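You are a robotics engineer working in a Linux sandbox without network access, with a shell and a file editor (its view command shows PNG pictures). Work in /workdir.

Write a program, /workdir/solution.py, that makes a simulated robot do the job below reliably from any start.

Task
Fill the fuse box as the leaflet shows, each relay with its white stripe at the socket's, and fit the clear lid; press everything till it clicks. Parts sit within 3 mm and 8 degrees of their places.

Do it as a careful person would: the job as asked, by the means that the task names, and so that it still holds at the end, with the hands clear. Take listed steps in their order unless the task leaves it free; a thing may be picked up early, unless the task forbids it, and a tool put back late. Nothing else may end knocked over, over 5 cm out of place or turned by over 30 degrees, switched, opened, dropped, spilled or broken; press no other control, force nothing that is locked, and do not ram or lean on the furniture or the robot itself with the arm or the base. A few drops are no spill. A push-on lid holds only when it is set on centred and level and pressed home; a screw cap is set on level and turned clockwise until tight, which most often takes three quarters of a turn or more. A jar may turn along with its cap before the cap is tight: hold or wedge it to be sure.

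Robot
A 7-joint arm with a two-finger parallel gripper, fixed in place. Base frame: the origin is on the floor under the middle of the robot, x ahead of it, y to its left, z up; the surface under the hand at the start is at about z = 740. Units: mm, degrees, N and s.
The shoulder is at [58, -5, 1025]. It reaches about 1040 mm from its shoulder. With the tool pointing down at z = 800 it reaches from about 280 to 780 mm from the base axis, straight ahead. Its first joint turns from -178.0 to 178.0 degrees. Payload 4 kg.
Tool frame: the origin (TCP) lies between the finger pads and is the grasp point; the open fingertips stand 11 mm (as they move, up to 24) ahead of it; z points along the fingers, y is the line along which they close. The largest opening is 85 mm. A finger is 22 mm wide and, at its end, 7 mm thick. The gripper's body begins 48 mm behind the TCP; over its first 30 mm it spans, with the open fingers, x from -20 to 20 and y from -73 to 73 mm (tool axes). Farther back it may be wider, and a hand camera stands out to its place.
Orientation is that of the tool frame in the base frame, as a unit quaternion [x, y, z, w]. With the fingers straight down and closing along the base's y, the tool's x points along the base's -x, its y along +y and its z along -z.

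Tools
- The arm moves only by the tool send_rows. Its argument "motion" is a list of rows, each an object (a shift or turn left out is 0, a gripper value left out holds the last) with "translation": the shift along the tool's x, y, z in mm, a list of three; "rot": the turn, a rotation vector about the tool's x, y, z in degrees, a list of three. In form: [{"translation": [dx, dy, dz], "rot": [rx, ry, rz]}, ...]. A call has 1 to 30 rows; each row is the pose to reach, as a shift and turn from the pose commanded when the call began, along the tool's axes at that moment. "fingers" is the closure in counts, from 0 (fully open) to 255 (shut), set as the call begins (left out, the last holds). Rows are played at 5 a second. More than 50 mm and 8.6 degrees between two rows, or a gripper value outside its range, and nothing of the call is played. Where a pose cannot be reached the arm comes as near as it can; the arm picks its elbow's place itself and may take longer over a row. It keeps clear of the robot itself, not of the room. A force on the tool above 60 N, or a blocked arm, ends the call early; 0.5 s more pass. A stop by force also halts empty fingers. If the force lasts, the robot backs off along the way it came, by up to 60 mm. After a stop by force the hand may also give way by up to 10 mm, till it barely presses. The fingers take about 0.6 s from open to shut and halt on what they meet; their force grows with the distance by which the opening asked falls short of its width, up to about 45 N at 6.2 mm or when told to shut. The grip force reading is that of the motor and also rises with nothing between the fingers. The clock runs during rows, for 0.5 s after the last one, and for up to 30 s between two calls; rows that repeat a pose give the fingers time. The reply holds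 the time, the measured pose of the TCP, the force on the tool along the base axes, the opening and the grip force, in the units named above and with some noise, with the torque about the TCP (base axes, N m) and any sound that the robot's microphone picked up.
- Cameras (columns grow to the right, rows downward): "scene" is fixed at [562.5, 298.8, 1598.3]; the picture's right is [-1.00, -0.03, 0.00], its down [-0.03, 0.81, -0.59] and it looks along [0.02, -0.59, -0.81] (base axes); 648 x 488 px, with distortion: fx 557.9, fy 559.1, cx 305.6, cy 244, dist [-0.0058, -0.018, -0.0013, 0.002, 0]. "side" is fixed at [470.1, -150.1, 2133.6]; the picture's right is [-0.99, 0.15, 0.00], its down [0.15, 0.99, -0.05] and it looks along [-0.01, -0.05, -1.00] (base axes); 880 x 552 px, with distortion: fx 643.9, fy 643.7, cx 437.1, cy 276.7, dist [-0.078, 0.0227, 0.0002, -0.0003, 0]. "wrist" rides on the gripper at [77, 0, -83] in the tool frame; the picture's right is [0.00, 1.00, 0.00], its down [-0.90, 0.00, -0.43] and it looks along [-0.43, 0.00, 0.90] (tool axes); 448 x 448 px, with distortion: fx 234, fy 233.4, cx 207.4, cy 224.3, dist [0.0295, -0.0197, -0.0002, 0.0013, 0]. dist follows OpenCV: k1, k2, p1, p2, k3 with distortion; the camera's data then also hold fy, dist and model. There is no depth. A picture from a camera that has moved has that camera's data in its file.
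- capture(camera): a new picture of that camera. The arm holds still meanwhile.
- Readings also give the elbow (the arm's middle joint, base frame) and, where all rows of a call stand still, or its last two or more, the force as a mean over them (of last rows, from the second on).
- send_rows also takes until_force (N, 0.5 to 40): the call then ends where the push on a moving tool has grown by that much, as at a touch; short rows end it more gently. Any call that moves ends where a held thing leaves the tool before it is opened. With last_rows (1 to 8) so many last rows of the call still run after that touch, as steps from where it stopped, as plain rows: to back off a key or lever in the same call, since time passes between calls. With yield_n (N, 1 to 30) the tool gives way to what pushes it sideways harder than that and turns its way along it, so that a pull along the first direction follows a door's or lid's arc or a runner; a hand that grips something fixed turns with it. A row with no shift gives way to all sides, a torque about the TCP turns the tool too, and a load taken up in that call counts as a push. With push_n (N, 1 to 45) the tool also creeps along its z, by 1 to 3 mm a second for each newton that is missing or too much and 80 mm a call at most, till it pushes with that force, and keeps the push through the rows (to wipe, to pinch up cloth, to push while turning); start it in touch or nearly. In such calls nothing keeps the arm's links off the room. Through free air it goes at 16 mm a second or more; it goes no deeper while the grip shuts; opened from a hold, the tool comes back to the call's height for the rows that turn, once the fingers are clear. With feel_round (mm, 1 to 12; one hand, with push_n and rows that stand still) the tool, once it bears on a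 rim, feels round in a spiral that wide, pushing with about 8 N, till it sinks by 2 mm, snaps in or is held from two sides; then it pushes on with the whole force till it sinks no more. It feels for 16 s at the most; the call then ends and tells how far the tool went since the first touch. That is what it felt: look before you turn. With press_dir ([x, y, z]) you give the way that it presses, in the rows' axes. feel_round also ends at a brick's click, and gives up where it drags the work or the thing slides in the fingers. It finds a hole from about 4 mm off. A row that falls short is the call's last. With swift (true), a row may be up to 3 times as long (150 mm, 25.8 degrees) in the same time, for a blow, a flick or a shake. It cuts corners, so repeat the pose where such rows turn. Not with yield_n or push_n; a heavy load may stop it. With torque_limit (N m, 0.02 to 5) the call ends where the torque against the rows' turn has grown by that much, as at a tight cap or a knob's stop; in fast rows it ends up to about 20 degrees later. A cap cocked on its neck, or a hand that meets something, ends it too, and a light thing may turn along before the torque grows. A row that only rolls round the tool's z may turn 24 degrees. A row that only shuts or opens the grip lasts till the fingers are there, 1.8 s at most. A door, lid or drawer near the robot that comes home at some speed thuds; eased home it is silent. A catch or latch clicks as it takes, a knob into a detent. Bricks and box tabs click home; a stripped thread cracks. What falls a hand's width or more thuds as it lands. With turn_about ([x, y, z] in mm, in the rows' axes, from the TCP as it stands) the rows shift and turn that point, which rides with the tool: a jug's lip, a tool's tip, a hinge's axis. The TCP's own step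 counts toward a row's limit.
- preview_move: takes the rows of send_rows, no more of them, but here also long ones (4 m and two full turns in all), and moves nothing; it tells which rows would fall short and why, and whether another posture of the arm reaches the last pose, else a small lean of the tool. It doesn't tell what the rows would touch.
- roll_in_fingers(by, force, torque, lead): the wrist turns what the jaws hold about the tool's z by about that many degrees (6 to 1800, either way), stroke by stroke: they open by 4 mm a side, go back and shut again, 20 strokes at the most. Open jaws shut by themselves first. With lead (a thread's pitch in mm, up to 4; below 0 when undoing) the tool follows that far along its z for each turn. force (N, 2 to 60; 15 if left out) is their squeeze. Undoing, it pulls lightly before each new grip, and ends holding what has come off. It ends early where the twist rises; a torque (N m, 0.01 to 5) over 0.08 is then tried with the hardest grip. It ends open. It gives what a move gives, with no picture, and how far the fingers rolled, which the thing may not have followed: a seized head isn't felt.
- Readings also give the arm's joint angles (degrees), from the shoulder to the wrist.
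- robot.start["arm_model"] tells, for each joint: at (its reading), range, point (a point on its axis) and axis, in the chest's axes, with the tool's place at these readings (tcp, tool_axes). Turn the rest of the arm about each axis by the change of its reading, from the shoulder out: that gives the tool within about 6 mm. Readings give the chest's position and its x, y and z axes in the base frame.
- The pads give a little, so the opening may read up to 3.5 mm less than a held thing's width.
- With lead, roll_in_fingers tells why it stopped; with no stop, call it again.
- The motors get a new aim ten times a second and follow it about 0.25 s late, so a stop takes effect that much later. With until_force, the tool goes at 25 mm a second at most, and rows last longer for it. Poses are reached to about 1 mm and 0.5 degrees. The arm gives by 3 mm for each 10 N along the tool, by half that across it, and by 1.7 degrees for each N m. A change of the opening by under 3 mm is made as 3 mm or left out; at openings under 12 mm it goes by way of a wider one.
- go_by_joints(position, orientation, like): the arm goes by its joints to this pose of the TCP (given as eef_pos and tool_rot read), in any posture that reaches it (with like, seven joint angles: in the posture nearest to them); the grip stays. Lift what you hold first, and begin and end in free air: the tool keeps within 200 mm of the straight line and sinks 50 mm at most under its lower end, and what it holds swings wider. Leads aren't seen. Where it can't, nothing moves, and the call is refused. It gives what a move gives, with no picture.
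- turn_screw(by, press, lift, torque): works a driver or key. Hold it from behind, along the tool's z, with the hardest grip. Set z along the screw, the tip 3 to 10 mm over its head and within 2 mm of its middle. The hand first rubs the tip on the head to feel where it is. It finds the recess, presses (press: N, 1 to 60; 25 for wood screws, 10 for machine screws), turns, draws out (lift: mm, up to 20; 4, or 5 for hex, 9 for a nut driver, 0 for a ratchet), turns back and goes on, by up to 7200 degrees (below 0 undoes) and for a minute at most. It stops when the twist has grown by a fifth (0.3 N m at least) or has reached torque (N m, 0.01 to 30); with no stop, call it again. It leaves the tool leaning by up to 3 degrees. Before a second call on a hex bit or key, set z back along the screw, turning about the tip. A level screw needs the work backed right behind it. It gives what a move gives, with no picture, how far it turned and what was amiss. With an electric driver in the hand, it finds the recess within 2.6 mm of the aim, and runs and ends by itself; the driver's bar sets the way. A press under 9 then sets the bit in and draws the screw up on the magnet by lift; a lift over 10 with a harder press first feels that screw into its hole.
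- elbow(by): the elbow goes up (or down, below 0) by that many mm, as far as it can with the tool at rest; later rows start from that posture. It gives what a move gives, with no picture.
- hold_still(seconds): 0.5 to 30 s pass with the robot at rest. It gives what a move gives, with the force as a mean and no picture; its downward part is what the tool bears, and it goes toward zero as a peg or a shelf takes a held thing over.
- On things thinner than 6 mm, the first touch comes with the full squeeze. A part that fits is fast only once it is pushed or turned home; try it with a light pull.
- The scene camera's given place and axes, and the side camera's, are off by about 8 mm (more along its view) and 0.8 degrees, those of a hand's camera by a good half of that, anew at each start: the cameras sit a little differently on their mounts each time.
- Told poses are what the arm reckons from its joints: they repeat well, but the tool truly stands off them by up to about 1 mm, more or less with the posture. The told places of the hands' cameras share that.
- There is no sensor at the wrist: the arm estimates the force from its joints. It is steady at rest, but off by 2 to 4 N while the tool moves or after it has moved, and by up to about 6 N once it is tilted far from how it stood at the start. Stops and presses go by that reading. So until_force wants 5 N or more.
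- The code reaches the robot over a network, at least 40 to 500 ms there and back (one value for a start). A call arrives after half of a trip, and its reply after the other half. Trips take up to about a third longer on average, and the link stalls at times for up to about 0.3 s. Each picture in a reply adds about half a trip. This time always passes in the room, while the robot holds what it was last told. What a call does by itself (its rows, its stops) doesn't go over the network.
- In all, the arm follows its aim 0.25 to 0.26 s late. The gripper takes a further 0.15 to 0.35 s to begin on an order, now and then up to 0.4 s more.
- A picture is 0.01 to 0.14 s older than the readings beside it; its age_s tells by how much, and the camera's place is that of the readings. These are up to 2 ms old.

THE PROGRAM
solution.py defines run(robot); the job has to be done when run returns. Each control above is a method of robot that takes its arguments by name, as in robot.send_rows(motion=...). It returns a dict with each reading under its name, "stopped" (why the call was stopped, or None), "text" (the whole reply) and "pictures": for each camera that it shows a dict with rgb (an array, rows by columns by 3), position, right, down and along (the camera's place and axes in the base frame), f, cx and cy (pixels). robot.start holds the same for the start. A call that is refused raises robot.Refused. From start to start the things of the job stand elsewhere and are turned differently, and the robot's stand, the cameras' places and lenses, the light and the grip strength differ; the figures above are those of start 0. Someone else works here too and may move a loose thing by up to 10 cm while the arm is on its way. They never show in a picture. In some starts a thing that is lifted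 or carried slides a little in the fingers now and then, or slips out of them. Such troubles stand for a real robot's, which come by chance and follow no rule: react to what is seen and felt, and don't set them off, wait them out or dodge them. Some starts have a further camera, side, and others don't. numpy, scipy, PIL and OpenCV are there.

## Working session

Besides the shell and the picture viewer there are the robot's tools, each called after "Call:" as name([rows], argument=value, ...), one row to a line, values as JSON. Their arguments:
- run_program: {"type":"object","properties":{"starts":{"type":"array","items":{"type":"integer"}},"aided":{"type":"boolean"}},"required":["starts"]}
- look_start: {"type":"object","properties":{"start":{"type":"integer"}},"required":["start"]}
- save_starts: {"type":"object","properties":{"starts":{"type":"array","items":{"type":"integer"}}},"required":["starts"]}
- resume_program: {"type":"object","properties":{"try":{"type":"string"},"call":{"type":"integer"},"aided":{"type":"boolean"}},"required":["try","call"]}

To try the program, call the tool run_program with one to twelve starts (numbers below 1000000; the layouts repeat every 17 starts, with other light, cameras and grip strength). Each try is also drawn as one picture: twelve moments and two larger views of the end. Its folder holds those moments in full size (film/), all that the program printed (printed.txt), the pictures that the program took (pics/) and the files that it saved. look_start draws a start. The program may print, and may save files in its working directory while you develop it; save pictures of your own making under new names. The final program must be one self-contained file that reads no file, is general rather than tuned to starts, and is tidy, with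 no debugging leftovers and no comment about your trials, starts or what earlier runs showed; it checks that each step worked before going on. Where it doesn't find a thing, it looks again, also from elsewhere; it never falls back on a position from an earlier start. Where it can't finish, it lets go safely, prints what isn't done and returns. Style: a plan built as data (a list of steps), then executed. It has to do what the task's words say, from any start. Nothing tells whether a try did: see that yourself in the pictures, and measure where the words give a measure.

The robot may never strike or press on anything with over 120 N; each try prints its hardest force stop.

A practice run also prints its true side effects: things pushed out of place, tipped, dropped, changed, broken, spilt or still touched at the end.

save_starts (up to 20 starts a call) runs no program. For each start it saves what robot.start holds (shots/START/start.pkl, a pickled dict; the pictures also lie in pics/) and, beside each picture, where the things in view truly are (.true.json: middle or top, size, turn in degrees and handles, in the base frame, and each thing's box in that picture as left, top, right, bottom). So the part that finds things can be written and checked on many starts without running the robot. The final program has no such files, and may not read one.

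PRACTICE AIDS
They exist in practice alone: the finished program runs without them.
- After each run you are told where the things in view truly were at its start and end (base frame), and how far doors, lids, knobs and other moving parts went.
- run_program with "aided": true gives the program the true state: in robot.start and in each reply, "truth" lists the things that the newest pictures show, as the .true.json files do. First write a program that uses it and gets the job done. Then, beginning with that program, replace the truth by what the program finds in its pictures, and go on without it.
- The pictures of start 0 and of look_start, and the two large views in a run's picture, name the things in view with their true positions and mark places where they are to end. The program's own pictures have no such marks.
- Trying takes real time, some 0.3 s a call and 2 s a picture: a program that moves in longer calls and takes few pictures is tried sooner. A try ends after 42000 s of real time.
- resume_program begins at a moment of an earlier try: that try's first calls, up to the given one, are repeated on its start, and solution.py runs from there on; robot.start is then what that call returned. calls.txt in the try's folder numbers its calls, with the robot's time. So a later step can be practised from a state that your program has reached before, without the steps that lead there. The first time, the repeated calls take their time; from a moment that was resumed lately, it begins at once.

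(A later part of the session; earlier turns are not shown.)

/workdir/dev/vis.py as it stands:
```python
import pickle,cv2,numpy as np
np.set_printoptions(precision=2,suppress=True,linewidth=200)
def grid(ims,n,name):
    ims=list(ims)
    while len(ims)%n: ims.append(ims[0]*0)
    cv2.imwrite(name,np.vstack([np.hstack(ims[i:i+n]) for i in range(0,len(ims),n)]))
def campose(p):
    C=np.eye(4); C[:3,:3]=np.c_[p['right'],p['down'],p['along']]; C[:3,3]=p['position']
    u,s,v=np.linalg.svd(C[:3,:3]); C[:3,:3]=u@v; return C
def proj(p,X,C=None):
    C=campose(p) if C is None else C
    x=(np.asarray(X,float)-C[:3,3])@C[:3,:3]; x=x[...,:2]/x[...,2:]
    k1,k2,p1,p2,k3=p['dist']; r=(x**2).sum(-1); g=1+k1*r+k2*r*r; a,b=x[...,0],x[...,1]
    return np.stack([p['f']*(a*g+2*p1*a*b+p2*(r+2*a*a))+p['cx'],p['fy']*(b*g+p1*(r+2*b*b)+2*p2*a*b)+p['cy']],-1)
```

Call:
run_program(starts=[56,57,58,59,60,61,62,63,64,65,66,67])

```text
start 56: the program ran to its end; ended at 1900 s after 939 calls; force stops 0; side effects: none; picture: runs/048_start56/film.png
truly, at the start (base frame, mm): grey relay middle [641.0, -153.0, 767.0], turned -135.0 degrees; blue relay middle [490.0, -194.0, 758.0], turned 150.0 degrees; grey relay middle [691.0, -92.0, 763.0], turned 18.0 degrees; orange relay middle [598.0, -195.0, 767.0], turned -135.0 degrees; yellow fuse middle [270.0, -492.0, 755.0], turned 96.0 degrees; red fuse middle [454.0, -528.0, 755.0], turned -115.0 degrees; green fuse middle [272.0, -572.0, 755.0], turned -129.0 degrees; pink fuse middle [288.0, -424.0, 755.0], turned -86.0 degrees; green fuse middle [304.0, -501.0, 755.0], turned 124.0 degrees; blue fuse middle [184.0, -497.0, 746.0], turned 124.0 degrees; pink fuse middle [318.0, -569.0, 755.0], turned -56.0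 degrees; clear lid middle [737.0, -241.0, 781.0], turned -5.0 degrees; white fuse middle [386.0, -556.0, 761.0], turned -135.0 degrees; engine fuse box middle [524.0, -411.0, 777.0], turned -135.0 degrees; fuse box board middle [513.0, -400.0, 744.0], turned -135.0 degrees
truly, at the end (base frame, mm): grey relay middle [583.0, -389.0, 800.0], turned -135.0 degrees; blue relay middle [556.0, -416.0, 800.0], turned -135.0 degrees; grey relay middle [529.0, -443.0, 800.0], turned -135.0 degrees; orange relay middle [502.0, -470.0, 800.0], turned -135.0 degrees; yellow fuse middle [552.0, -346.0, 793.0], turned 45.0 degrees; red fuse middle [536.0, -361.0, 793.0], turned -135.0 degrees; green fuse middle [490.0, -408.0, 793.0], turned 45.0 degrees; pink fuse middle [505.0, -392.0, 793.0], turned 45.0 degrees; green fuse middle [521.0, -377.0, 793.0], turned 45.0 degrees; blue fuse middle [474.0, -423.0, 793.0], turned 45.0 degrees; pink fuse middle [459.0, -439.0, 793.0], turned 45.0 degrees; clear lid middle [524.0, -411.0, 807.0], turned -135.0 degrees; engine fuse box middle [524.0, -411.0, 777.0], turned -135.0 degrees; fuse box board middle [513.0, -400.0, 744.0], turned -135.0 degrees; white fuse middle [386.0, -556.0, 761.0], turned -135.0 degrees
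all parts and the lid have clicked home

start 57: the program ran to its end; ended at 2386 s after 1135 calls; force stops 0; side effects: none; picture: runs/048_start57/film.png
truly, at the start (base frame, mm): grey relay middle [711.0, -153.0, 767.0], turned -135.0 degrees; blue relay middle [507.0, -216.0, 758.0], turned 121.0 degrees; grey relay middle [792.0, -164.0, 763.0], turned -164.0 degrees; orange relay middle [669.0, -195.0, 767.0], turned -135.0 degrees; yellow fuse middle [317.0, -368.0, 746.0], turned -130.0 degrees; red fuse middle [529.0, -546.0, 755.0], turned -63.0 degrees; green fuse middle [299.0, -646.0, 747.0], turned 115.0 degrees; pink fuse middle [443.0, -446.0, 755.0], turned 168.0 degrees; green fuse middle [395.0, -493.0, 755.0], turned 104.0 degrees; blue fuse middle [298.0, -528.0, 755.0], turned -102.0 degrees; pink fuse middle [411.0, -571.0, 755.0], turned 171.0 degrees; clear lid middle [763.0, -294.0, 781.0], turned 126.0 degrees; white fuse middle [457.0, -556.0, 761.0], turned -135.0 degrees
truly, at the end (base frame, mm): grey relay middle [654.0, -390.0, 800.0], turned -135.0 degrees; blue relay middle [627.0, -416.0, 800.0], turned -135.0 degrees; grey relay middle [600.0, -443.0, 800.0], turned -135.0 degrees; orange relay middle [573.0, -470.0, 800.0], turned -135.0 degrees; yellow fuse middle [623.0, -346.0, 793.0], turned 45.0 degrees; red fuse middle [607.0, -361.0, 793.0], turned -135.0 degrees; green fuse middle [560.0, -408.0, 794.0], turned -135.0 degrees; pink fuse middle [576.0, -392.0, 793.0], turned 45.0 degrees; green fuse middle [591.0, -377.0, 793.0], turned 45.0 degrees; blue fuse middle [545.0, -423.0, 793.0], turned 45.0 degrees; pink fuse middle [529.0, -439.0, 793.0], turned 45.0 degrees; clear lid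 middle [594.0, -411.0, 807.0], turned -135.0 degrees; engine fuse box middle [594.0, -411.0, 777.0], turned -135.0 degrees; fuse box board middle [584.0, -400.0, 744.0], turned -135.0 degrees; white fuse middle [456.0, -556.0, 761.0], turned -135.0 degrees
red 50 A fuse: it is no longer seen at its place
red 50 A fuse: it is not where it was
all parts and the lid have clicked home

start 58: the program ran to its end; ended at 2250 s after 1163 calls; force stops 0; side effects: none; picture: runs/048_start58/film.png
truly, at the start (base frame, mm): grey relay middle [711.0, -153.0, 767.0], turned -135.0 degrees; blue relay middle [566.0, -166.0, 754.0], turned -16.0 degrees; grey relay middle [742.0, -78.0, 763.0], turned 40.0 degrees; orange relay middle [669.0, -195.0, 767.0], turned -135.0 degrees; yellow fuse middle [380.0, -576.0, 755.0], turned -28.0 degrees; red fuse middle [472.0, -524.0, 755.0], turned 178.0 degrees; green fuse middle [371.0, -699.0, 752.0], turned 100.0 degrees; pink fuse middle [433.0, -438.0, 755.0], turned 143.0 degrees; green fuse middle [321.0, -450.0, 753.0], turned 73.0 degrees; blue fuse middle [301.0, -549.0, 755.0], turned 77.0 degrees; pink fuse middle [399.0, -599.0, 755.0], turned -158.0 degrees; clear lid middle [782.0, -266.0, 781.0], turned -135.0 degrees; engine fuse box middle [595.0, -411.0, 777.0], turned -135.0 degrees; fuse box board middle [584.0, -400.0, 744.0], turned -135.0 degrees
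truly, at the end (base frame, mm): grey relay middle [654.0, -390.0, 800.0], turned -135.0 degrees; blue relay middle [627.0, -417.0, 800.0], turned -135.0 degrees; grey relay middle [600.0, -443.0, 800.0], turned -135.0 degrees; orange relay middle [573.0, -470.0, 800.0], turned -135.0 degrees; yellow fuse middle [623.0, -346.0, 793.0], turned -135.0 degrees; red fuse middle [607.0, -361.0, 793.0], turned -135.0 degrees; green fuse middle [560.0, -408.0, 793.0], turned 45.0 degrees; pink fuse middle [576.0, -392.0, 793.0], turned 45.0 degrees; green fuse middle [592.0, -377.0, 793.0], turned 45.0 degrees; blue fuse middle [545.0, -424.0, 793.0], turned 45.0 degrees; pink fuse middle [529.0, -439.0, 793.0], turned 45.0 degrees; clear lid middle [594.0, -411.0, 807.0], turned -135.0 degrees; engine fuse box middle [594.0, -411.0, 777.0], turned -135.0 degrees; fuse box board middle [584.0, -400.0, 744.0], turned -135.0 degrees; white fuse middle [456.0, -556.0, 761.0], turned -135.0 degrees
yellow 60 A fuse: stopped in row 7: the held thing left the tool; the commanded pose is now the measured one
second green 40 A fuse: it is not where it was
blue 20 A fuse: stopped in row 8: the held thing left the tool; the commanded pose is now the measured one
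second pink 30 A fuse: stopped in row 8: the held thing left the tool; the commanded pose is now the measured one
all parts and the lid have clicked home

start 59: the program ran to its end; ended at 2391 s after 1025 calls; force stops 0; side effects: none; picture: runs/048_start59/film.png
truly, at the start (base frame, mm): grey relay middle [747.0, -47.0, 767.0], turned -135.0 degrees; blue relay middle [634.0, -137.0, 763.0], turned -15.0 degrees; grey relay middle [842.0, 23.0, 754.0], turned 6.0 degrees; orange relay middle [704.0, -89.0, 767.0], turned -135.0 degrees; yellow fuse middle [408.0, -404.0, 755.0], turned 64.0 degrees; red fuse middle [546.0, -433.0, 755.0], turned -7.0 degrees; green fuse middle [435.0, -584.0, 755.0], turned 34.0 degrees; pink fuse middle [373.0, -312.0, 747.0], turned 167.0 degrees; green fuse middle [471.0, -422.0, 755.0], turned -75.0 degrees; blue fuse middle [379.0, -495.0, 755.0], turned 64.0 degrees; pink fuse middle [501.0, -482.0, 755.0], turned 15.0 degrees; clear lid middle [853.0, -129.0, 781.0], turned -115.0 degrees; engine fuse box middle [630.0, -305.0, 777.0], turned -135.0 degrees; fuse box board middle [619.0, -294.0, 744.0], turned -135.0 degrees
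truly, at the end (base frame, mm): grey relay middle [689.0, -284.0, 800.0], turned -134.0 degrees; blue relay middle [662.0, -310.0, 800.0], turned -135.0 degrees; grey relay middle [635.0, -337.0, 800.0], turned -135.0 degrees; orange relay middle [608.0, -364.0, 800.0], turned -135.0 degrees; yellow fuse middle [658.0, -240.0, 793.0], turned -135.0 degrees; red fuse middle [643.0, -255.0, 793.0], turned 45.0 degrees; green fuse middle [596.0, -302.0, 793.0], turned 45.0 degrees; pink fuse middle [611.0, -286.0, 793.0], turned 45.0 degrees; green fuse middle [627.0, -271.0, 793.0], turned 45.0 degrees; blue fuse middle [580.0, -317.0, 793.0], turned 45.0 degrees; pink fuse middle [565.0, -333.0, 793.0], turned 45.0 degrees; clear lid middle [630.0, -305.0, 807.0], turned -135.0 degrees; engine fuse box middle [630.0, -305.0, 777.0], turned -135.0 degrees; fuse box board middle [619.0, -294.0, 744.0], turned -135.0 degrees; white fuse middle [492.0, -450.0, 761.0], turned -135.0 degrees
yellow 60 A fuse: the fingers closed to 0.0 mm, not 14 mm
yellow 60 A fuse: it is not where it was
second pink 30 A fuse: it is not where it was
all parts and the lid have clicked home

start 60: the program ran to its end; ended at 1879 s after 953 calls; force stops 0; side effects: none; picture: runs/048_start60/film.png
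truly, at the start (base frame, mm): grey relay middle [511.0, 395.0, 767.0], turned -90.0 degrees; blue relay middle [465.0, 215.0, 763.0], turned -180.0 degrees; grey relay middle [515.0, 468.0, 763.0], turned 2.0 degrees; orange relay middle [511.0, 335.0, 767.0], turned -90.0 degrees; yellow fuse middle [537.0, -104.0, 755.0], turned 22.0 degrees; red fuse middle [633.0, -14.0, 755.0], turned -78.0 degrees; green fuse middle [680.0, -157.0, 755.0], turned 89.0 degrees; pink fuse middle [497.0, -20.0, 755.0], turned 18.0 degrees; green fuse middle [536.0, -70.0, 761.0], turned -90.0 degrees; blue fuse middle [514.0, -240.0, 747.0], turned 108.0 degrees; pink fuse middle [565.0, -142.0, 755.0], turned -96.0 degrees; clear lid middle [612.0, 358.0, 781.0], turned 87.0 degrees
truly, at the end (base frame, mm): grey relay middle [638.0, 187.0, 800.0], turned -90.0 degrees; blue relay middle [637.0, 149.0, 800.0], turned -90.0 degrees; grey relay middle [637.0, 111.0, 800.0], turned -90.0 degrees; orange relay middle [638.0, 73.0, 800.0], turned -90.0 degrees; yellow fuse middle [584.0, 196.0, 793.0], turned 90.0 degrees; red fuse middle [584.0, 174.0, 793.0], turned -90.0 degrees; green fuse middle [585.0, 108.0, 793.0], turned 90.0 degrees; pink fuse middle [585.0, 130.0, 793.0], turned -90.0 degrees; green fuse middle [585.0, 152.0, 793.0], turned -90.0 degrees; blue fuse middle [585.0, 86.0, 793.0], turned 90.0 degrees; pink fuse middle [585.0, 64.0, 793.0], turned -90.0 degrees; clear lid middle [610.0, 130.0, 807.0], turned -90.0 degrees; engine fuse box middle [610.0, 130.0, 777.0], turned -90.0 degrees; fuse box board middle [596.0, 130.0, 744.0], turned -90.0 degrees; white fuse middle [616.0, -70.0, 761.0], turned -90.0 degrees; fuse box leaflet middle [861.0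, 130.0, 873.0], turned -90.0 degrees
all parts and the lid have clicked home

start 61: the program ran to its end; ended at 1815 s after 933 calls; force stops 0; side effects: none; picture: runs/048_start61/film.png
truly, at the start (base frame, mm): grey relay middle [641.0, -153.0, 767.0], turned -135.0 degrees; blue relay middle [513.0, -155.0, 754.0], turned -104.0 degrees; grey relay middle [640.0, -41.0, 754.0], turned -82.0 degrees; orange relay middle [598.0, -195.0, 767.0], turned -135.0 degrees; yellow fuse middle [293.0, -555.0, 755.0], turned 32.0 degrees; red fuse middle [421.0, -520.0, 761.0], turned -135.0 degrees; green fuse middle [299.0, -624.0, 755.0], turned -168.0 degrees; pink fuse middle [308.0, -384.0, 751.0], turned 53.0 degrees; green fuse middle [303.0, -439.0, 755.0], turned 110.0 degrees; blue fuse middle [179.0, -523.0, 753.0], turned 82.0 degrees; pink fuse middle [338.0, -540.0, 755.0], turned -57.0 degrees; clear lid middle [745.0, -246.0, 781.0], turned -34.0 degrees
truly, at the end (base frame, mm): grey relay middle [583.0, -389.0, 800.0], turned -135.0 degrees; blue relay middle [556.0, -416.0, 800.0], turned -135.0 degrees; grey relay middle [529.0, -443.0, 800.0], turned -135.0 degrees; orange relay middle [502.0, -470.0, 800.0], turned -135.0 degrees; yellow fuse middle [552.0, -345.0, 793.0], turned 45.0 degrees; red fuse middle [536.0, -361.0, 793.0], turned -135.0 degrees; green fuse middle [490.0, -408.0, 793.0], turned 45.0 degrees; pink fuse middle [505.0, -392.0, 793.0], turned 45.0 degrees; green fuse middle [521.0, -377.0, 793.0], turned 45.0 degrees; blue fuse middle [474.0, -423.0, 793.0], turned 45.0 degrees; pink fuse middle [459.0, -439.0, 793.0], turned 45.0 degrees; clear lid middle [524.0, -411.0, 807.0],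 turned 45.0 degrees; engine fuse box middle [524.0, -411.0, 777.0], turned -135.0 degrees; fuse box board middle [513.0, -400.0, 744.0], turned -135.0 degrees; white fuse middle [386.0, -556.0, 761.0], turned -135.0 degrees
yellow 60 A fuse: it is not where it was
blue 20 A fuse: the fingers met something
all parts and the lid have clicked home

start 62: the program ran to its end; ended at 1877 s after 953 calls; force stops 0; side effects: none; picture: runs/048_start62/film.png
truly, at the start (base frame, mm): grey relay middle [711.0, -82.0, 767.0], turned -135.0 degrees; blue relay middle [521.0, -160.0, 756.0], turned 128.0 degrees; grey relay middle [761.0, -67.0, 763.0], turned -73.0 degrees; orange relay middle [669.0, -125.0, 767.0], turned -135.0 degrees; yellow fuse middle [330.0, -421.0, 755.0], turned -19.0 degrees; red fuse middle [511.0, -466.0, 755.0], turned -52.0 degrees; green fuse middle [349.0, -519.0, 755.0], turned 59.0 degrees; pink fuse middle [374.0, -371.0, 755.0], turned -85.0 degrees; green fuse middle [344.0, -385.0, 755.0], turned -113.0 degrees; blue fuse middle [305.0, -528.0, 755.0], turned -135.0 degrees; pink fuse middle [414.0, -492.0, 755.0], turned 81.0 degrees; clear lid middle [765.0, -221.0, 781.0], turned -130.0 degrees; engine fuse box middle [595.0, -340.0, 777.0], turned -135.0 degrees; fuse box board middle [584.0, -330.0, 744.0], turned -135.0 degrees
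truly, at the end (base frame, mm): grey relay middle [654.0, -319.0, 800.0], turned -135.0 degrees; blue relay middle [627.0, -346.0, 800.0], turned -135.0 degrees; grey relay middle [600.0, -373.0, 800.0], turned -135.0 degrees; orange relay middle [573.0, -399.0, 800.0], turned -135.0 degrees; yellow fuse middle [623.0, -275.0, 793.0], turned -135.0 degrees; red fuse middle [607.0, -291.0, 793.0], turned 44.0 degrees; green fuse middle [560.0, -337.0, 793.0], turned 45.0 degrees; pink fuse middle [576.0, -322.0, 793.0], turned 45.0 degrees; green fuse middle [592.0, -306.0, 793.0], turned 45.0 degrees; blue fuse middle [545.0, -353.0, 793.0], turned -135.0 degrees; pink fuse middle [529.0, -368.0, 793.0], turned 45.0 degrees; clear lid middle [594.0, -340.0, 807.0], turned -135.0 degrees; engine fuse box middle [594.0, -340.0, 777.0], turned -135.0 degrees; fuse box board middle [584.0, -330.0, 744.0], turned -135.0 degrees; white fuse middle [456.0, -485.0, 761.0], turned -135.0 degrees
all parts and the lid have clicked home

start 63: the program did not end by itself; ended at 63 s after 45 calls; force stops 0; side effects: none; picture: runs/048_start63/film.png
truly, at the start (base frame, mm): grey relay middle [641.0, -153.0, 767.0], turned -135.0 degrees; blue relay middle [455.0, -206.0, 754.0], turned 10.0 degrees; grey relay middle [653.0, -98.0, 763.0], turned 37.0 degrees; orange relay middle [598.0, -195.0, 767.0], turned -135.0 degrees; yellow fuse middle [294.0, -535.0, 761.0], turned -135.0 degrees; red fuse middle [479.0, -573.0, 755.0], turned 73.0 degrees; green fuse middle [308.0, -594.0, 755.0], turned 57.0 degrees; pink fuse middle [344.0, -458.0, 755.0], turned 81.0 degrees; green fuse middle [356.0, -502.0, 755.0], turned 137.0 degrees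; blue fuse middle [211.0, -542.0, 755.0], turned -139.0 degrees; pink fuse middle [330.0, -565.0, 755.0], turned 144.0 degrees; clear lid middle [721.0, -250.0, 781.0], turned -158.0 degrees; white fuse middle [386.0, -556.0, 761.0], turned -135.0 degrees; engine fuse box middle [524.0, -411.0, 777.0], turned -135.0 degrees; fuse box board middle [513.0, -400.0, 744.0], turned -135.0 degrees
truly, at the end (base frame, mm): grey relay middle [641.0, -153.0, 767.0], turned -135.0 degrees; blue relay middle [455.0, -206.0, 754.0], turned 10.0 degrees; grey relay middle [653.0, -98.0, 763.0], turned 37.0 degrees; orange relay middle [598.0, -195.0, 767.0], turned -135.0 degrees; yellow fuse middle [294.0, -535.0, 761.0], turned -135.0 degrees; red fuse middle [479.0, -573.0, 755.0], turned 73.0 degrees; green fuse middle [308.0, -594.0, 755.0], turned 57.0 degrees; pink fuse middle [344.0, -458.0, 755.0], turned 81.0 degrees; green fuse middle [356.0, -502.0, 755.0], turned 137.0 degrees; blue fuse middle [211.0, -542.0, 755.0], turned -139.0 degrees; pink fuse middle [330.0, -565.0, 755.0], turned 144.0 degrees; clear lid middle [721.0, -250.0, 781.0], turned -158.0 degrees; red t-shirt middle [898.0, -8.0, 793.0], its own corners (two of the hem, then the upper outer ends) [[946.0, -94.0, 742.0], [925.0, -47.0, 741.0], [1025.0, -20.0, 753.0], [987.0, -29.0, 744.0]], the middle of its top edge [879.0, 8.0, 833.0], 11% lying open; engine fuse box middle [524.0, -411.0, 777.0], turned -135.0 degrees; fuse box board middle [513.0, -400.0, 744.0], turned -135.0 degrees; fuse box leaflet middle [722.0, -562.0, 873.0], turned -135.0 degrees

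start 64: the program ran to its end; ended at 558 s after 246 calls; force stops 0; side effects: none; picture: runs/048_start64/film.png
truly, at the start (base frame, mm): grey relay middle [676.0, -118.0, 767.0], turned -135.0 degrees; blue relay middle [577.0, -173.0, 763.0], turned 47.0 degrees; grey relay middle [800.0, -75.0, 754.0], turned 138.0 degrees; orange relay middle [634.0, -160.0, 767.0], turned -135.0 degrees; yellow fuse middle [323.0, -469.0, 755.0], turned -10.0 degrees; red fuse middle [434.0, -494.0, 755.0], turned -19.0 degrees; green fuse middle [365.0, -638.0, 755.0], turned -151.0 degrees; pink fuse middle [383.0, -386.0, 755.0], turned 142.0 degrees; green fuse middle [365.0, -464.0, 761.0], turned -135.0 degrees; blue fuse middle [284.0, -550.0, 755.0], turned -34.0 degrees; pink fuse middle [351.0, -554.0, 755.0], turned -47.0 degrees; clear lid middle [747.0, -231.0, 781.0], turned -135.0 degrees
truly, at the end (base frame, mm): grey relay middle [619.0, -354.0, 800.0], turned -135.0 degrees; blue relay middle [592.0, -381.0, 800.0], turned -135.0 degrees; grey relay middle [857.0, -101.0, 754.0], turned 138.0 degrees; orange relay middle [538.0, -435.0, 800.0], turned -135.0 degrees; yellow fuse middle [323.0, -469.0, 755.0], turned -10.0 degrees; red fuse middle [434.0, -494.0, 755.0], turned -19.0 degrees; green fuse middle [365.0, -638.0, 755.0], turned -151.0 degrees; pink fuse middle [383.0, -386.0, 755.0], turned 142.0 degrees; green fuse middle [365.0, -464.0, 761.0], turned -135.0 degrees; blue fuse middle [284.0, -550.0, 755.0], turned -34.0 degrees; pink fuse middle [351.0, -554.0, 755.0], turned -47.0 degrees; clear lid middle [747.0, -231.0, 781.0], turned -135.0 degrees; engine fuse box middle [559.0, -375.0, 777.0], turned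 -135.0 degrees; fuse box board middle [549.0, -365.0, 744.0], turned -135.0 degrees
grey relay into HORN: it is no longer seen at its place
grey relay into HORN: it is not where it was
grey relay into HORN: it is not where it was
grey relay into HORN: it is not where it was
grey relay into HORN: it is not where it was
grey relay into HORN: it is not where it was
grey relay into HORN: it is not where it was
grey relay into HORN: it is not where it was
grey relay into HORN: it is not where it was
grey relay into HORN: it is not where it was
grey relay into HORN: it is not where it was
grey relay into HORN: it is not where it was
grey relay into HORN: it is not where it was
grey relay into HORN: it is not where it was
not done: grey relay into HORN, yellow 60 A fuse, red 50 A fuse, first green 40 A fuse, first pink 30 A fuse, second green 40 A fuse, blue 20 A fuse, second pink 30 A fuse, clear lid

start 65: the program ran to its end; ended at 2085 s after 1109 calls; force stops 0; side effects: none; picture: runs/048_start65/film.png
truly, at the start (base frame, mm): grey relay middle [511.0, 445.0, 767.0], turned -90.0 degrees; blue relay middle [432.0, 257.0, 754.0], turned 3.0 degrees; grey relay middle [442.0, 511.0, 761.0], turned -180.0 degrees; orange relay middle [511.0, 385.0, 767.0], turned -90.0 degrees; yellow fuse middle [492.0, -39.0, 755.0], turned -50.0 degrees; red fuse middle [662.0, 39.0, 755.0], turned 173.0 degrees; green fuse middle [659.0, -110.0, 755.0], turned -63.0 degrees; pink fuse middle [559.0, 22.0, 755.0], turned 100.0 degrees; green fuse middle [536.0, -20.0, 761.0], turned -90.0 degrees; blue fuse middle [535.0, -135.0, 755.0], turned -135.0 degrees; pink fuse middle [579.0, -46.0, 755.0], turned -83.0 degrees; clear lid middle [630.0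, 369.0, 781.0], turned 4.0 degrees; white fuse middle [616.0, -20.0, 761.0], turned -90.0 degrees; engine fuse box middle [611.0, 180.0, 777.0], turned -90.0 degrees; fuse box board middle [596.0, 180.0, 744.0], turned -90.0 degrees
truly, at the end (base frame, mm): grey relay middle [638.0, 237.0, 800.0], turned -90.0 degrees; blue relay middle [638.0, 199.0, 800.0], turned -90.0 degrees; grey relay middle [638.0, 161.0, 800.0], turned -90.0 degrees; orange relay middle [638.0, 123.0, 800.0], turned -90.0 degrees; yellow fuse middle [585.0, 246.0, 793.0], turned 90.0 degrees; red fuse middle [585.0, 224.0, 793.0], turned 90.0 degrees; green fuse middle [585.0, 158.0, 793.0], turned -90.0 degrees; pink fuse middle [585.0, 180.0, 793.0], turned 90.0 degrees; green fuse middle [585.0, 202.0, 793.0], turned -90.0 degrees; blue fuse middle [585.0, 136.0, 793.0], turned 90.0 degrees; pink fuse middle [585.0, 114.0, 793.0], turned -90.0 degrees; clear lid middle [611.0, 180.0, 807.0], turned 90.0 degrees; engine fuse box middle [611.0, 180.0, 777.0], turned -90.0 degrees; fuse box board middle [596.0, 180.0, 744.0], turned -90.0 degrees; white fuse middle [616.0, -20.0, 761.0], turned -90.0 degrees; fuse box leaflet middle [866.0, 196.0, 873.0], turned -91.0 degrees
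grey relay into HORN: stopped in row 2: the held thing left the tool; the commanded pose is now the measured one
red 50 A fuse: stopped in row 3: the held thing left the tool; the commanded pose is now the measured one
red 50 A fuse: stopped in row 6: the held thing left the tool; the commanded pose is now the measured one
second pink 30 A fuse: it is not where it was
all parts and the lid have clicked home

start 66: the program ran to its end; ended at 2043 s after 1023 calls; force stops 0; side effects: none; picture: runs/048_start66/film.png
truly, at the start (base frame, mm): grey relay middle [711.0, -224.0, 767.0], turned -135.0 degrees; blue relay middle [534.0, -322.0, 763.0], turned 141.0 degrees; grey relay middle [671.0, -146.0, 757.0], turned 135.0 degrees; orange relay middle [669.0, -266.0, 767.0], turned -135.0 degrees; yellow fuse middle [316.0, -515.0, 751.0], turned 78.0 degrees; red fuse middle [454.0, -567.0, 755.0], turned 102.0 degrees; green fuse middle [366.0, -644.0, 755.0], turned -34.0 degrees; pink fuse middle [403.0, -501.0, 755.0], turned 30.0 degrees; green fuse middle [363.0, -506.0, 755.0], turned -77.0 degrees; blue fuse middle [305.0, -556.0, 755.0], turned -31.0 degrees; pink fuse middle [401.0, -607.0, 755.0], turned 42.0 degrees; clear lid middle [802.0, -345.0, 781.0], turned 70.0 degrees
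truly, at the end (base frame, mm): grey relay middle [654.0, -460.0, 800.0], turned -135.0 degrees; blue relay middle [627.0, -487.0, 800.0], turned -135.0 degrees; grey relay middle [600.0, -514.0, 800.0], turned -135.0 degrees; orange relay middle [573.0, -541.0, 800.0], turned -135.0 degrees; yellow fuse middle [623.0, -416.0, 793.0], turned -135.0 degrees; red fuse middle [607.0, -432.0, 793.0], turned 45.0 degrees; green fuse middle [560.0, -479.0, 793.0], turned 45.0 degrees; pink fuse middle [576.0, -463.0, 793.0], turned 45.0 degrees; green fuse middle [592.0, -448.0, 793.0], turned -135.0 degrees; blue fuse middle [545.0, -494.0, 793.0], turned 45.0 degrees; pink fuse middle [529.0, -510.0, 793.0], turned 45.0 degrees; clear lid middle [594.0, -482.0, 807.0], turned 45.0 degrees; engine fuse box middle [594.0, -482.0, 777.0], turned -135.0 degrees; fuse box board middle [584.0, -471.0, 744.0], turned -135.0 degrees
second green 40 A fuse: stopped in row 7: the held thing left the tool; the commanded pose is now the measured one
all parts and the lid have clicked home

start 67: the program ran to its end; ended at 2303 s after 1023 calls; force stops 0; side effects: none; picture: runs/048_start67/film.png
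truly, at the start (base frame, mm): grey relay middle [676.0, -118.0, 767.0], turned -135.0 degrees; blue relay middle [498.0, -166.0, 754.0], turned -79.0 degrees; grey relay middle [734.0, -107.0, 763.0], turned -54.0 degrees; orange relay middle [634.0, -160.0, 767.0], turned -135.0 degrees; yellow fuse middle [322.0, -453.0, 755.0], turned 114.0 degrees; red fuse middle [503.0, -548.0, 755.0], turned 94.0 degrees; green fuse middle [404.0, -605.0, 755.0], turned -126.0 degrees; pink fuse middle [435.0, -473.0, 755.0], turned 41.0 degrees; green fuse middle [370.0, -453.0, 755.0], turned -33.0 degrees; blue fuse middle [288.0, -571.0, 755.0], turned -2.0 degrees; pink fuse middle [436.0, -589.0, 755.0], turned 0.0 degrees; clear lid middle [718.0, -251.0, 781.0], turned -43.0 degrees
truly, at the end (base frame, mm): grey relay middle [618.0, -354.0, 800.0], turned -135.0 degrees; blue relay middle [591.0, -381.0, 800.0], turned -135.0 degrees; grey relay middle [565.0, -408.0, 800.0], turned -135.0 degrees; orange relay middle [538.0, -435.0, 800.0], turned -135.0 degrees; yellow fuse middle [587.0, -310.0, 793.0], turned 45.0 degrees; red fuse middle [572.0, -326.0, 793.0], turned 45.0 degrees; green fuse middle [525.0, -373.0, 793.0], turned 46.0 degrees; pink fuse middle [541.0, -357.0, 793.0], turned 46.0 degrees; green fuse middle [556.0, -341.0, 793.0], turned 46.0 degrees; blue fuse middle [509.0, -388.0, 793.0], turned 46.0 degrees; pink fuse middle [494.0, -404.0, 793.0], turned 45.0 degrees; clear lid middle [559.0, -375.0, 807.0], turned 45.0 degrees; engine fuse box middle [559.0, -375.0, 777.0], turned -135.0 degrees; fuse box board middle [548.0, -365.0, 744.0], turned -135.0 degrees; white fuse middle [421.0, -520.0, 761.0], turned -135.0 degrees
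all parts and the lid have clicked home
```

```bash
cd /workdir; for s in 63 64; do echo == $s; ls runs/048_start$s | head -20; ls runs/048_start$s/pics | wc -l; cat runs/048_start$s/printed.txt | tail -20; tail -8 runs/048_start$s/calls.txt | cut -c1-220; done
```

```text
== 63
calls.txt
film
film.png
pics
printed.txt
solution.py
48
38 56.5 s send_rows
39 56.6 s capture
40 58.7 s send_rows
41 58.8 s capture
42 60.8 s send_rows
43 60.9 s capture
44 62.9 s send_rows
45 63.0 s capture
== 64
calls.txt
film
film.png
pics
printed.txt
solution.py
132
grey relay into HORN: it is no longer seen at its place
grey relay into HORN: it is not where it was
grey relay into HORN: it is not where it was
grey relay into HORN: it is not where it was
grey relay into HORN: it is not where it was
grey relay into HORN: it is not where it was
grey relay into HORN: it is not where it was
grey relay into HORN: it is not where it was
grey relay into HORN: it is not where it was
grey relay into HORN: it is not where it was
grey relay into HORN: it is not where it was
grey relay into HORN: it is not where it was
grey relay into HORN: it is not where it was
grey relay into HORN: it is not where it was
not done: grey relay into HORN, yellow 60 A fuse, red 50 A fuse, first green 40 A fuse, first pink 30 A fuse, second green 40 A fuse, blue 20 A fuse, second pink 30 A fuse, clear lid
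239 543.9 s send_rows
240 544.6 s capture
241 547.4 s send_rows
242 548.0 s capture
243 550.7 s send_rows
244 551.3 s capture
245 555.8 s send_rows
246 558.1 s send_rows
```

View /workdir/runs/048_start63/film.png

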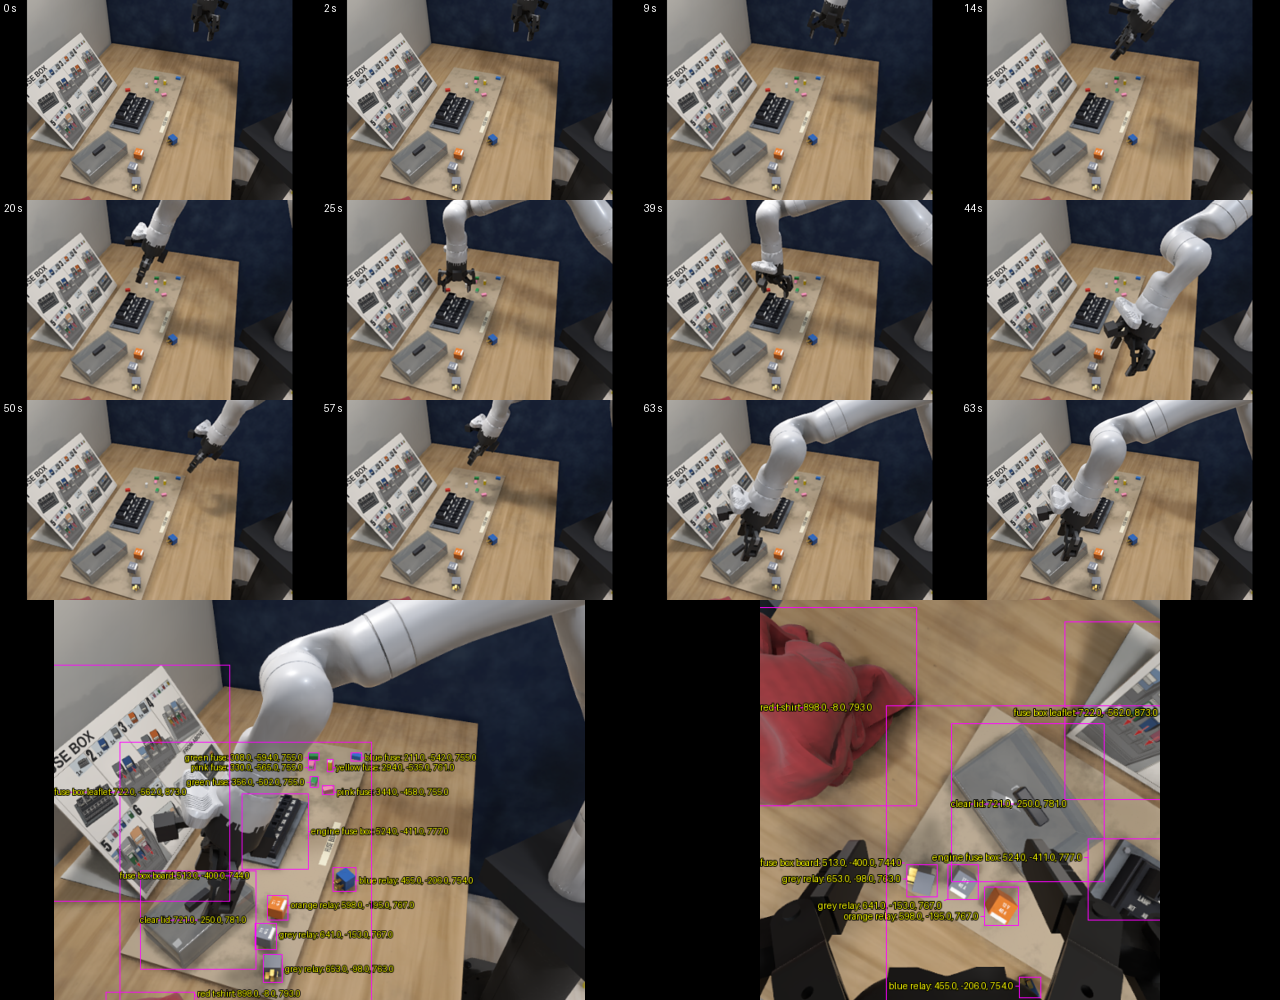

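```bash
cd /workdir; ls dev; ls runs/048_start63/pics | head -60 | tr '\n' ' '; cat runs/048_start63/pics/010_wrist.json 2>/dev/null | head -40; cat runs/048_start63/calls.txt | head -50 | tr '\n' ';'; cat dev/prefit.py dev/state.py
```

```text
ba.py
base.py
box5.pkl
build.sh
build_drop.sh
calib.pkl
calib.py
cams5.pkl
cover.py
crops.py
dims.py
drop.py
drop_lid.py
e1.py
e10.py
e11.py
e12.py
e13.py
e2.py
e3.py
e4.py
e5.py
e6.py
e7.py
e8.py
e9.py
ed.py
edge.py
elbows.py
guess2.py
guess_test.py
head.py
hold_test.py
inspect_test.py
layouts.py
lib.py
lid_test.py
mc.py
ortho.py
ortho2.py
plan_test.py
plans.sh
prefit.py
show.py
state.py
survey_test.py
t.py
t1.py
t2.py
t287.py
t3.py
t33.py
t4.py
tr.sh
trace.py
vis.py
000_scene.json 000_scene.png 000_side.json 000_side.png 000_wrist.json 000_wrist.png 001_wrist.json 001_wrist.png 002_scene.json 002_scene.png 003_side.json 003_side.png 009_wrist.json 009_wrist.png 011_wrist.json 011_wrist.png 014_wrist.json 014_wrist.png 016_wrist.json 016_wrist.png 020_wrist.json 020_wrist.png 022_wrist.json 022_wrist.png 026_wrist.json 026_wrist.png 030_wrist.json 030_wrist.png 034_wrist.json 034_wrist.png 036_wrist.json 036_wrist.png 038_wrist.json 038_wrist.png 041_wrist.json 041_wrist.png 043_wrist.json 043_wrist.png 045_wrist.json 045_wrist.png 048_wrist.json 048_wrist.png 050_wrist.json 050_wrist.png 052_wrist.json 052_wrist.png 055_wrist.json 055_wrist.png 1 1.4 s capture;2 1.6 s capture;3 1.7 s capture;4 8.8 s send_rows;5 11.6 s send_rows;6 14.0 s send_rows;7 14.0 s capture;8 16.5 s send_rows;9 16.5 s capture;10 19.8 s send_rows;11 19.9 s capture;12 21.7 s send_rows;13 21.7 s capture;14 25.2 s send_rows;15 26.4 s send_rows;16 26.5 s capture;17 29.1 s send_rows;18 29.2 s capture;19 32.6 s send_rows;20 34.2 s send_rows;21 34.3 s capture;22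 36.4 s elbow;23 38.5 s send_rows;24 38.6 s capture;25 42.9 s send_rows;26 43.8 s send_rows;27 43.9 s capture;28 46.0 s send_rows;29 46.0 s capture;30 48.1 s send_rows;31 48.2 s capture;32 50.2 s send_rows;33 50.3 s capture;34 52.3 s send_rows;35 52.4 s capture;36 54.4 s send_rows;37 54.5 s capture;38 56.5 s send_rows;39 56.6 s capture;40 58.7 s send_rows;41 58.8 s capture;42 60.8 s send_rows;43 60.9 s capture;44 62.9 s send_rows;45 63.0 s capture;

# ---- dev: resume with some steps done
_DONE = [PLAN[i] for i in DONE]; PLAN = [s for s in PLAN if not any(s is d for d in _DONE)][:COUNT]
_find = Bench.find_box
def _fb(b):
    r = _find(b)
    if r: b.parts = [p for p in b.parts if not b.on_box(p.place)] + [Part(s.kind, s.colour, _T['job'].socket(s), True) for s in _DONE]
    return r
Bench.find_box = _fb
from lib import *
class FakeArm: pass
def state(run, n=-1):
    d=glob.glob(f'/workdir/runs/{run}*')[0]; s=int(d.split('start')[1])
    L=pickle.load(open(d+'/looks.pkl','rb')); l=L[n] if n<0 else [x for x in L if x['n']==n][0]
    st=pickle.load(open(f'/workdir/shots/{s%17}/start.pkl','rb'))
    arm=FakeArm(); arm.kinematics=Kinematics(st)
    b=Bench.__new__(Bench); b.arm=arm; b.box=l['box']; b.clutter=Solids(); b.unseen=Solids()
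    K={'fuse':FUSE,'relay':RELAY,'lid':LID}
    b.parts=[Part(K[k],c,p,f) for k,c,p,f,h in l['parts']]
    return b,l
def listing(b):
    for i,p in enumerate(b.parts): print(i,p,apply(inverse(b.box),p.place).round(1),f'tilt {angle(p.pose[:3,2],Z):.0f}',p.fitted)
def view_of(run,n):
    d=glob.glob(f'/workdir/runs/{run}*')[0]
    L=pickle.load(open(d+'/looks.pkl','rb')); l=[x for x in L if x['n']==n][0]
    fs=sorted(glob.glob(d+'/pics/*wrist.png'),key=lambda f:int(f.split('/')[-1].split('_')[0]))
    off=len(fs)-int([x for x in open(d+'/printed.txt') if x.startswith('calls')][0].split()[3])
    pic=dict(l['cam'],rgb=cv2.imread(fs[n-1+off])[...,::-1])
    v=View(pic,l['tint']); v.pose=l['pose']; v.cover(handmask(l['opening']).at(v.pose@inverse(l['mount']))); v.l=l
    return v
```

```bash
cd /workdir; cat dev/trace.py; cat dev/show.py; cat dev/ed.py
```

```text
# ---- dev trace (not part of the final program)
import pickle, time, traceback
_LOG = open("trace.txt", "w"); _T = {}; _PK = []
def _say(*a):
    print(f"[{_T['arm'].state['time_s']:.0f}]" if 'arm' in _T else '', *a, file=_LOG, flush=True)
def _f(v): return '(' + ','.join(f'{x:.1f}' for x in np.ravel(v)) + ')'
def _inbox(p):
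    b = _T['job'].bench.box
    return p if b is None else apply(inverse(b), p)
def _cen(kind, pose): return apply(pose, {'fuse': (0, 0, 0), 'relay': (0, 0, -5.5), 'lid': (0, 0, 7.8)}[kind.name])
def _err(kind, colour, pose):
    name = {'lid': 'clear lid'}.get(kind.name, f'{colour} {kind.name}').replace('grey fuse', 'white fuse')
    c = _cen(kind, pose); L = [t for t in _T.get('truth', []) if t['name'] == name]
    s = f"{name} {_f(_inbox(c))} tilt {angle(pose[:3, 2], Z):.0f}"
    if L:
        t = min(L, key=lambda t: np.linalg.norm(t['centre'] - c))
        s += f" ERR {_f((c - t['centre']) @ _T['job'].bench.box[:3, :3])} tilt {t['tilt']} yaw {(heading(pose[:3, 0]) - t['yaw'] + 90) % 180 - 90:.0f}"
    return s
def _wrap(cls, name, after=None, before=None):
    f = getattr(cls, name)
    def g(self, *a, **k):
        if before: before(self, *a, **k)
        try: r = f(self, *a, **k)
        except Trouble as e:
            if not getattr(e, 'said', 0): _say('TROUBLE in', name, e); e.said = 1
            raise
        if after: after(self, r, *a, **k)
        return r
    setattr(cls, name, g)
class _Robot:
    def __init__(s, r): s.r = r; s.start = r.start; s.Refused = r.Refused; s.n = 0
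    def __getattr__(s, n):
        def call(**k):
            out = getattr(s.r, n)(**k); s.n += 1
            if n == 'capture':
                if k['camera'] == 'wrist': _T['truth'] = out.get('truth', []); _T['pic'] = out; _T['npic'] = _T.get('npic', 0) + 1
            elif out.get('heard') or out.get('stopped') or n != 'send_rows' or 'push_n' in k:
                _say('   ', f'#{s.n}', n, {a: b for a, b in k.items() if a in ('push_n', 'feel_round', 'until_force')}, _T.pop('level', ''), _f(_inbox(out['eef_pos'])), 'F', _f(out['wrist_force']), 'op', out['opening'], out.get('heard', ''), (out['stopped'] or '')[:70])
            return out
        return call
def _hold(tag):
    def f(job, r, *a, **k):
        h = job.hold
        if h: _say('  ', tag, f"#{job.arm.robot.n} pic{_T['npic']}", _err(h.part.kind, h.part.colour, job.arm.pose @ h.in_hand), 'op', job.arm.opening, 'shift', _f(h.in_hand[:3, 3] - _T['ih'][:3, 3]), f"{apart(h.in_hand, _T['ih'])[1]:.1f}")
        if h: _PK.append(dict(tag=tag, pic=_T['pic'], view=r.pose, tool=job.arm.pose, mount=job.bench.mount, ih=_T['ih'], fit=h.in_hand, kind=h.part.kind.name, colour=h.part.colour, opening=job.arm.opening, tint=job.bench.board_tint, box=job.bench.box, n=_T['npic']))
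    return f
def _picked(job, r, part, move): _T['ih'] = job.hold.in_hand.copy()
_wrap(Job, '__init__', lambda j, r, *a: _T.update(job=j, arm=j.arm))
_wrap(Bench, 'fit_box', lambda b, r, *a: _say('fit_box', f'{r:.2f}', _f(b.box[:3, 3]), f'{heading(b.box[:, 0]):.2f}', 'mount', _f((inverse(CAMERA) @ b.mount)[:3, 3]), _f(rotation_vector(inverse(CAMERA) @ b.mount))))
_wrap(Bench, 'find_box', lambda b, r: [_say('   found', p, _f(_inbox(_cen(p.kind, p.pose))), f'{angle(p.pose[:3, 2], Z):.0f}') for p in b.parts] + [_say('clutter', _f(_inbox(c[:3, 3])), _f(h)) for c, h in zip(b.clutter.frames, b.clutter.halves)])
_wrap(Bench, 'survey', lambda b, r, l: _say('SURVEY', [f'{p}{_f(_inbox(p.place))}' for p in b.parts if not p.fitted]))
_wrap(Bench, 'inspect', lambda b, r, p: _say('  inspect', f"#{b.robot.n} pic{_T['npic']}", _err(p.kind, p.colour, p.pose), len(b.parts)))
_wrap(Bench, 'confirm', lambda b, r, p: _say('  confirm', f"pic{_T['npic']}", _err(p.kind, p.colour, p.pose)))
_wrap(Bench, 'box_in', lambda b, r, v: _say('   box_in', _f((inverse(b.box) @ r)[:3, 3])))
_wrap(Job, 'pick', _picked, lambda j, p, m: _say('  pick', f"cost {m.cost:.1f} w {m.width} op {m.opening_before} tilt {angle((p.pose @ m.grasp)[:3, 2], -Z):.0f}>{angle((m.goal @ m.grasp)[:3, 2], -Z):.0f} to {_f(_inbox(m.goal[:3, 3]))} up {m.goal[2, 2]:.0f} short {m.short}"))
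_wrap(Job, 'carry', _hold('carry'))
_wrap(Job, 'release', None, lambda j, o: _say('  release', _f(_inbox(_cen(j.hold.part.kind, j.arm.pose @ j.hold.in_hand)))))
_wrap(Job, 'set_in', lambda j, r, s, f: _say('  set_in', r, _f(apply(inverse(j.bench.box), (j.arm.pose @ j.hold.in_hand)[:3, 3] - s[:3, 3] + j.bench.box[:3, 3]))))
_wrap(Bench, 'height_over', lambda b, r, p, h: _say('  height', f"pic{_T['npic']}", r if r is None else f'{r:.1f}', _err(p.kind, p.colour, h)))
_wrap(Job, 'press_with_fingertips', None, lambda j, p, h: _say('  FINGERTIPS'))
_wrap(Arm, 'press', None, lambda a, f: _T.update(level=f))
_LK = []
def _looked(b, v, *a):
    _LK.append(dict(n=_T['npic'], call=b.robot.n, pose=v.pose.copy(), joints=b.arm.joints, mount=b.mount, opening=b.arm.opening, tint=b.board_tint, box=b.box, truth=_T['truth'], cam={k: x for k, x in _T['pic']['pictures']['wrist'].items() if k != 'rgb'},
                    parts=[(p.kind.name, p.colour, p.pose.copy(), p.fitted, bool(_T['job'].hold and _T['job'].hold.part is p)) for p in b.parts]))
_wrap(Bench, 'look', _looked)
_wrap(Job, 'do', None, lambda j, s: _say('STEP', s.title))
_wrap(Arm, 'unwind', None, lambda a: _say('  UNWIND', _f(a.joints)))
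_wrap(Bench, 'search_box', lambda b, r, k, c: _say('SEARCH_BOX', [f'{p}{_f(_inbox(p.place))}' for p in b.loose(k, c)]))
def _ex(a): return _inbox(a.state['elbow'])[0]
def _reached(a, r, p):
    if _T['job'].bench.box is not None and _ex(a) > 470: _say('   ELBOW', f"{_T['ex']:.0f} > {_ex(a):.0f} rows {len(p)} j3 {a.joints[2]:.0f}")
_wrap(Arm, 'reaches', _reached, lambda a, p: _T.update(ex=_ex(a)))
_wrap(Arm, 'go', lambda a, r, p, o: r or _say('   go fell short', _f(a.joints), _f(_inbox(a.pose[:3, 3]))))
_wrap(Kinematics, 'serves', lambda k, r, j, *p: r or _say('   not serving', _f(j)))
_wrap(Job, 'advance'); _wrap(Job, 'recover'); _wrap(Arm, 'travel')
_run = run
def run(robot):
    t = time.process_time(); r = _Robot(robot)
    try: _run(r)
    except Exception:
        _say(traceback.format_exc()); print(traceback.format_exc()[-600:])
    print(f"calls {r.n} pictures {_T.get('npic')} cpu {time.process_time() - t:.0f}")
    pickle.dump(_PK, open('holds.pkl', 'wb')); pickle.dump(_LK, open('looks.pkl', 'wb'))
import sys,glob,cv2,numpy as np
sys.path.insert(0,'/workdir/dev'); from vis import grid
run=glob.glob(f'/workdir/runs/{sys.argv[1]}*')[0]
fs=sorted(glob.glob(run+'/pics/*wrist.png'),key=lambda f:int(f.split('/')[-1].split('_')[0]))
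off=len(fs)-int([l for l in open(run+'/printed.txt') if l.startswith('calls')][0].split()[3])
ims=[]
for n in map(int,sys.argv[2:]):
    im=cv2.imread(fs[n-1+off]); cv2.putText(im,str(n),(5,20),0,.7,(0,255,255),2); ims.append(im)
grid(ims,min(3,len(ims)),'/workdir/v/a.png')
def sub(path, old, new):
    path = '/workdir/' + path
    s = open(path).read()
    assert s.count(old) == 1, (path, old[:70], s.count(old))
    open(path, 'w').write(s.replace(old, new))
def cut(path, start, end, new):
    """Replaces from start up to (not including) end; end None = to the file's end."""
    path = '/workdir/' + path
    s = open(path).read()
    assert s.count(start) == 1, (path, start[:70], s.count(start))
    i = s.index(start); j = len(s) if end is None else s.index(end, i + 1)
    open(path, 'w').write(s[:i] + new + s[j:])
```

```bash
cd /workdir; cat dev/lib.py; cat runs/048_start63/pics/055_wrist.json; ls shots
```

```text
import sys,glob,pickle,time,json; sys.path.insert(0,'/workdir/dev')
from vis import grid
for f in sorted(glob.glob('/workdir/src/*.py')): exec(compile(open(f).read(),f,'exec'))
np.set_printoptions(precision=2,suppress=True,linewidth=200)
def toolpose(l): return frame(Rotation.from_quat(l['tool_rot']).as_matrix(),l['eef_pos'])
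def draw(view,items,scale=3,crop=None):
    im=(view.rgb*(0.6+0.4*view.clear[...,None]))[...,::-1].astype(np.uint8)
    im=cv2.resize(im,None,fx=scale,fy=scale,interpolation=cv2.INTER_CUBIC)
    for shape,pose,col in items:
        seen=inverse(view.pose)@pose
        idx=view.find_edges(shape,seen,1.5)[0]
        for u in view.pixels(apply(seen,shape.edge_points[idx])):
            cv2.circle(im,tuple(np.round((u+.5)*scale-.5).astype(int).tolist()),0 if scale<3 else 1,col,-1)
    if crop is not None:
        c,r=crop; u=(view.project(c)+.5)*scale
        im=cv2.getRectSubPix(im,(int(2*r*scale),)*2,tuple(map(float,u)))
    return im
def handmask(op): return fingertips(op).grown(0.5)+knuckles(op)+PALM
def load(s):
    if s=='5b': log=[l for l in pickle.load(open('runs/004_start5/log.pkl','rb')) if l['tag']=='box']; B,th,_=pickle.load(open('data/5.pkl','rb'))
    else: B,th,log=pickle.load(open(f'data/{s}.pkl','rb'))
    views=[View(l['pictures']['wrist']) for l in log]
    off=np.mean([v.eye-(toolpose(l)@CAMERA)[:3,3] for v,l in zip(views,log)],0)
    G=np.array([(x,y,0) for x in range(-100,101,10) for y in (-120,-100,85,100)],float)
    for v,l in zip(views,log): v.pose[:3,3]-=off; v.tag=l['tag']; v.log=l; v.cover(handmask(l["opening"]).at(v.pose@inverse(CAMERA)))
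    t=np.median(tint(sample(views[0].rgb,views[0].project(apply(B,G)))),0)
    for v in views: v.board_tint=t
    return B,th,views,off
def loadc(s):
    B,th,views,off=load(s); x=pickle.load(open('dev/calib.pkl','rb'))[s]; M=nudge(x[4:])
    for v in views:
        v.pose=v.pose@M; v.clear[3:-3,3:-3]=1; v.cover(handmask(v.log["opening"]).at(v.pose@inverse(CAMERA@M)))
    for t in th: t['views']=[v for v in views if v.tag==t['name']+str(t['centre'])]
    return B@nudge(np.r_[x[:3],0,0,x[3]]),th,views

def compare(part,t,B=None):
    c=apply(part.pose,{'fuse':(0,0,0),'relay':(0,0,-5.5),'lid':(0,0,7.8)}[part.kind.name])
    d=c-t['centre']; tilt=angle(part.pose[:3,2],Z)
    ye=(heading(part.pose[:3,0])-t['yaw']+180)%360-180
    yz=(heading(part.pose[:3,2])-t['yaw']+180)%360-180
    return d,tilt,ye,yz
{"position": [753.9, -155.7, 1052.8], "right": [-0.2227, -0.9749, -0.0045], "down": [-0.9748, 0.2226, 0.0136], "along": [-0.0123, 0.0075, -0.9999], "f": 234.0, "cx": 207.4, "cy": 224.3, "fy": 233.4, "dist": [0.0295, -0.0197, -0.0002, 0.0013, 0], "model": "radial", "age_s": 0.044}0
1
10
11
12
13
14
15
16
2
3
4
5
6
7
8
9
```

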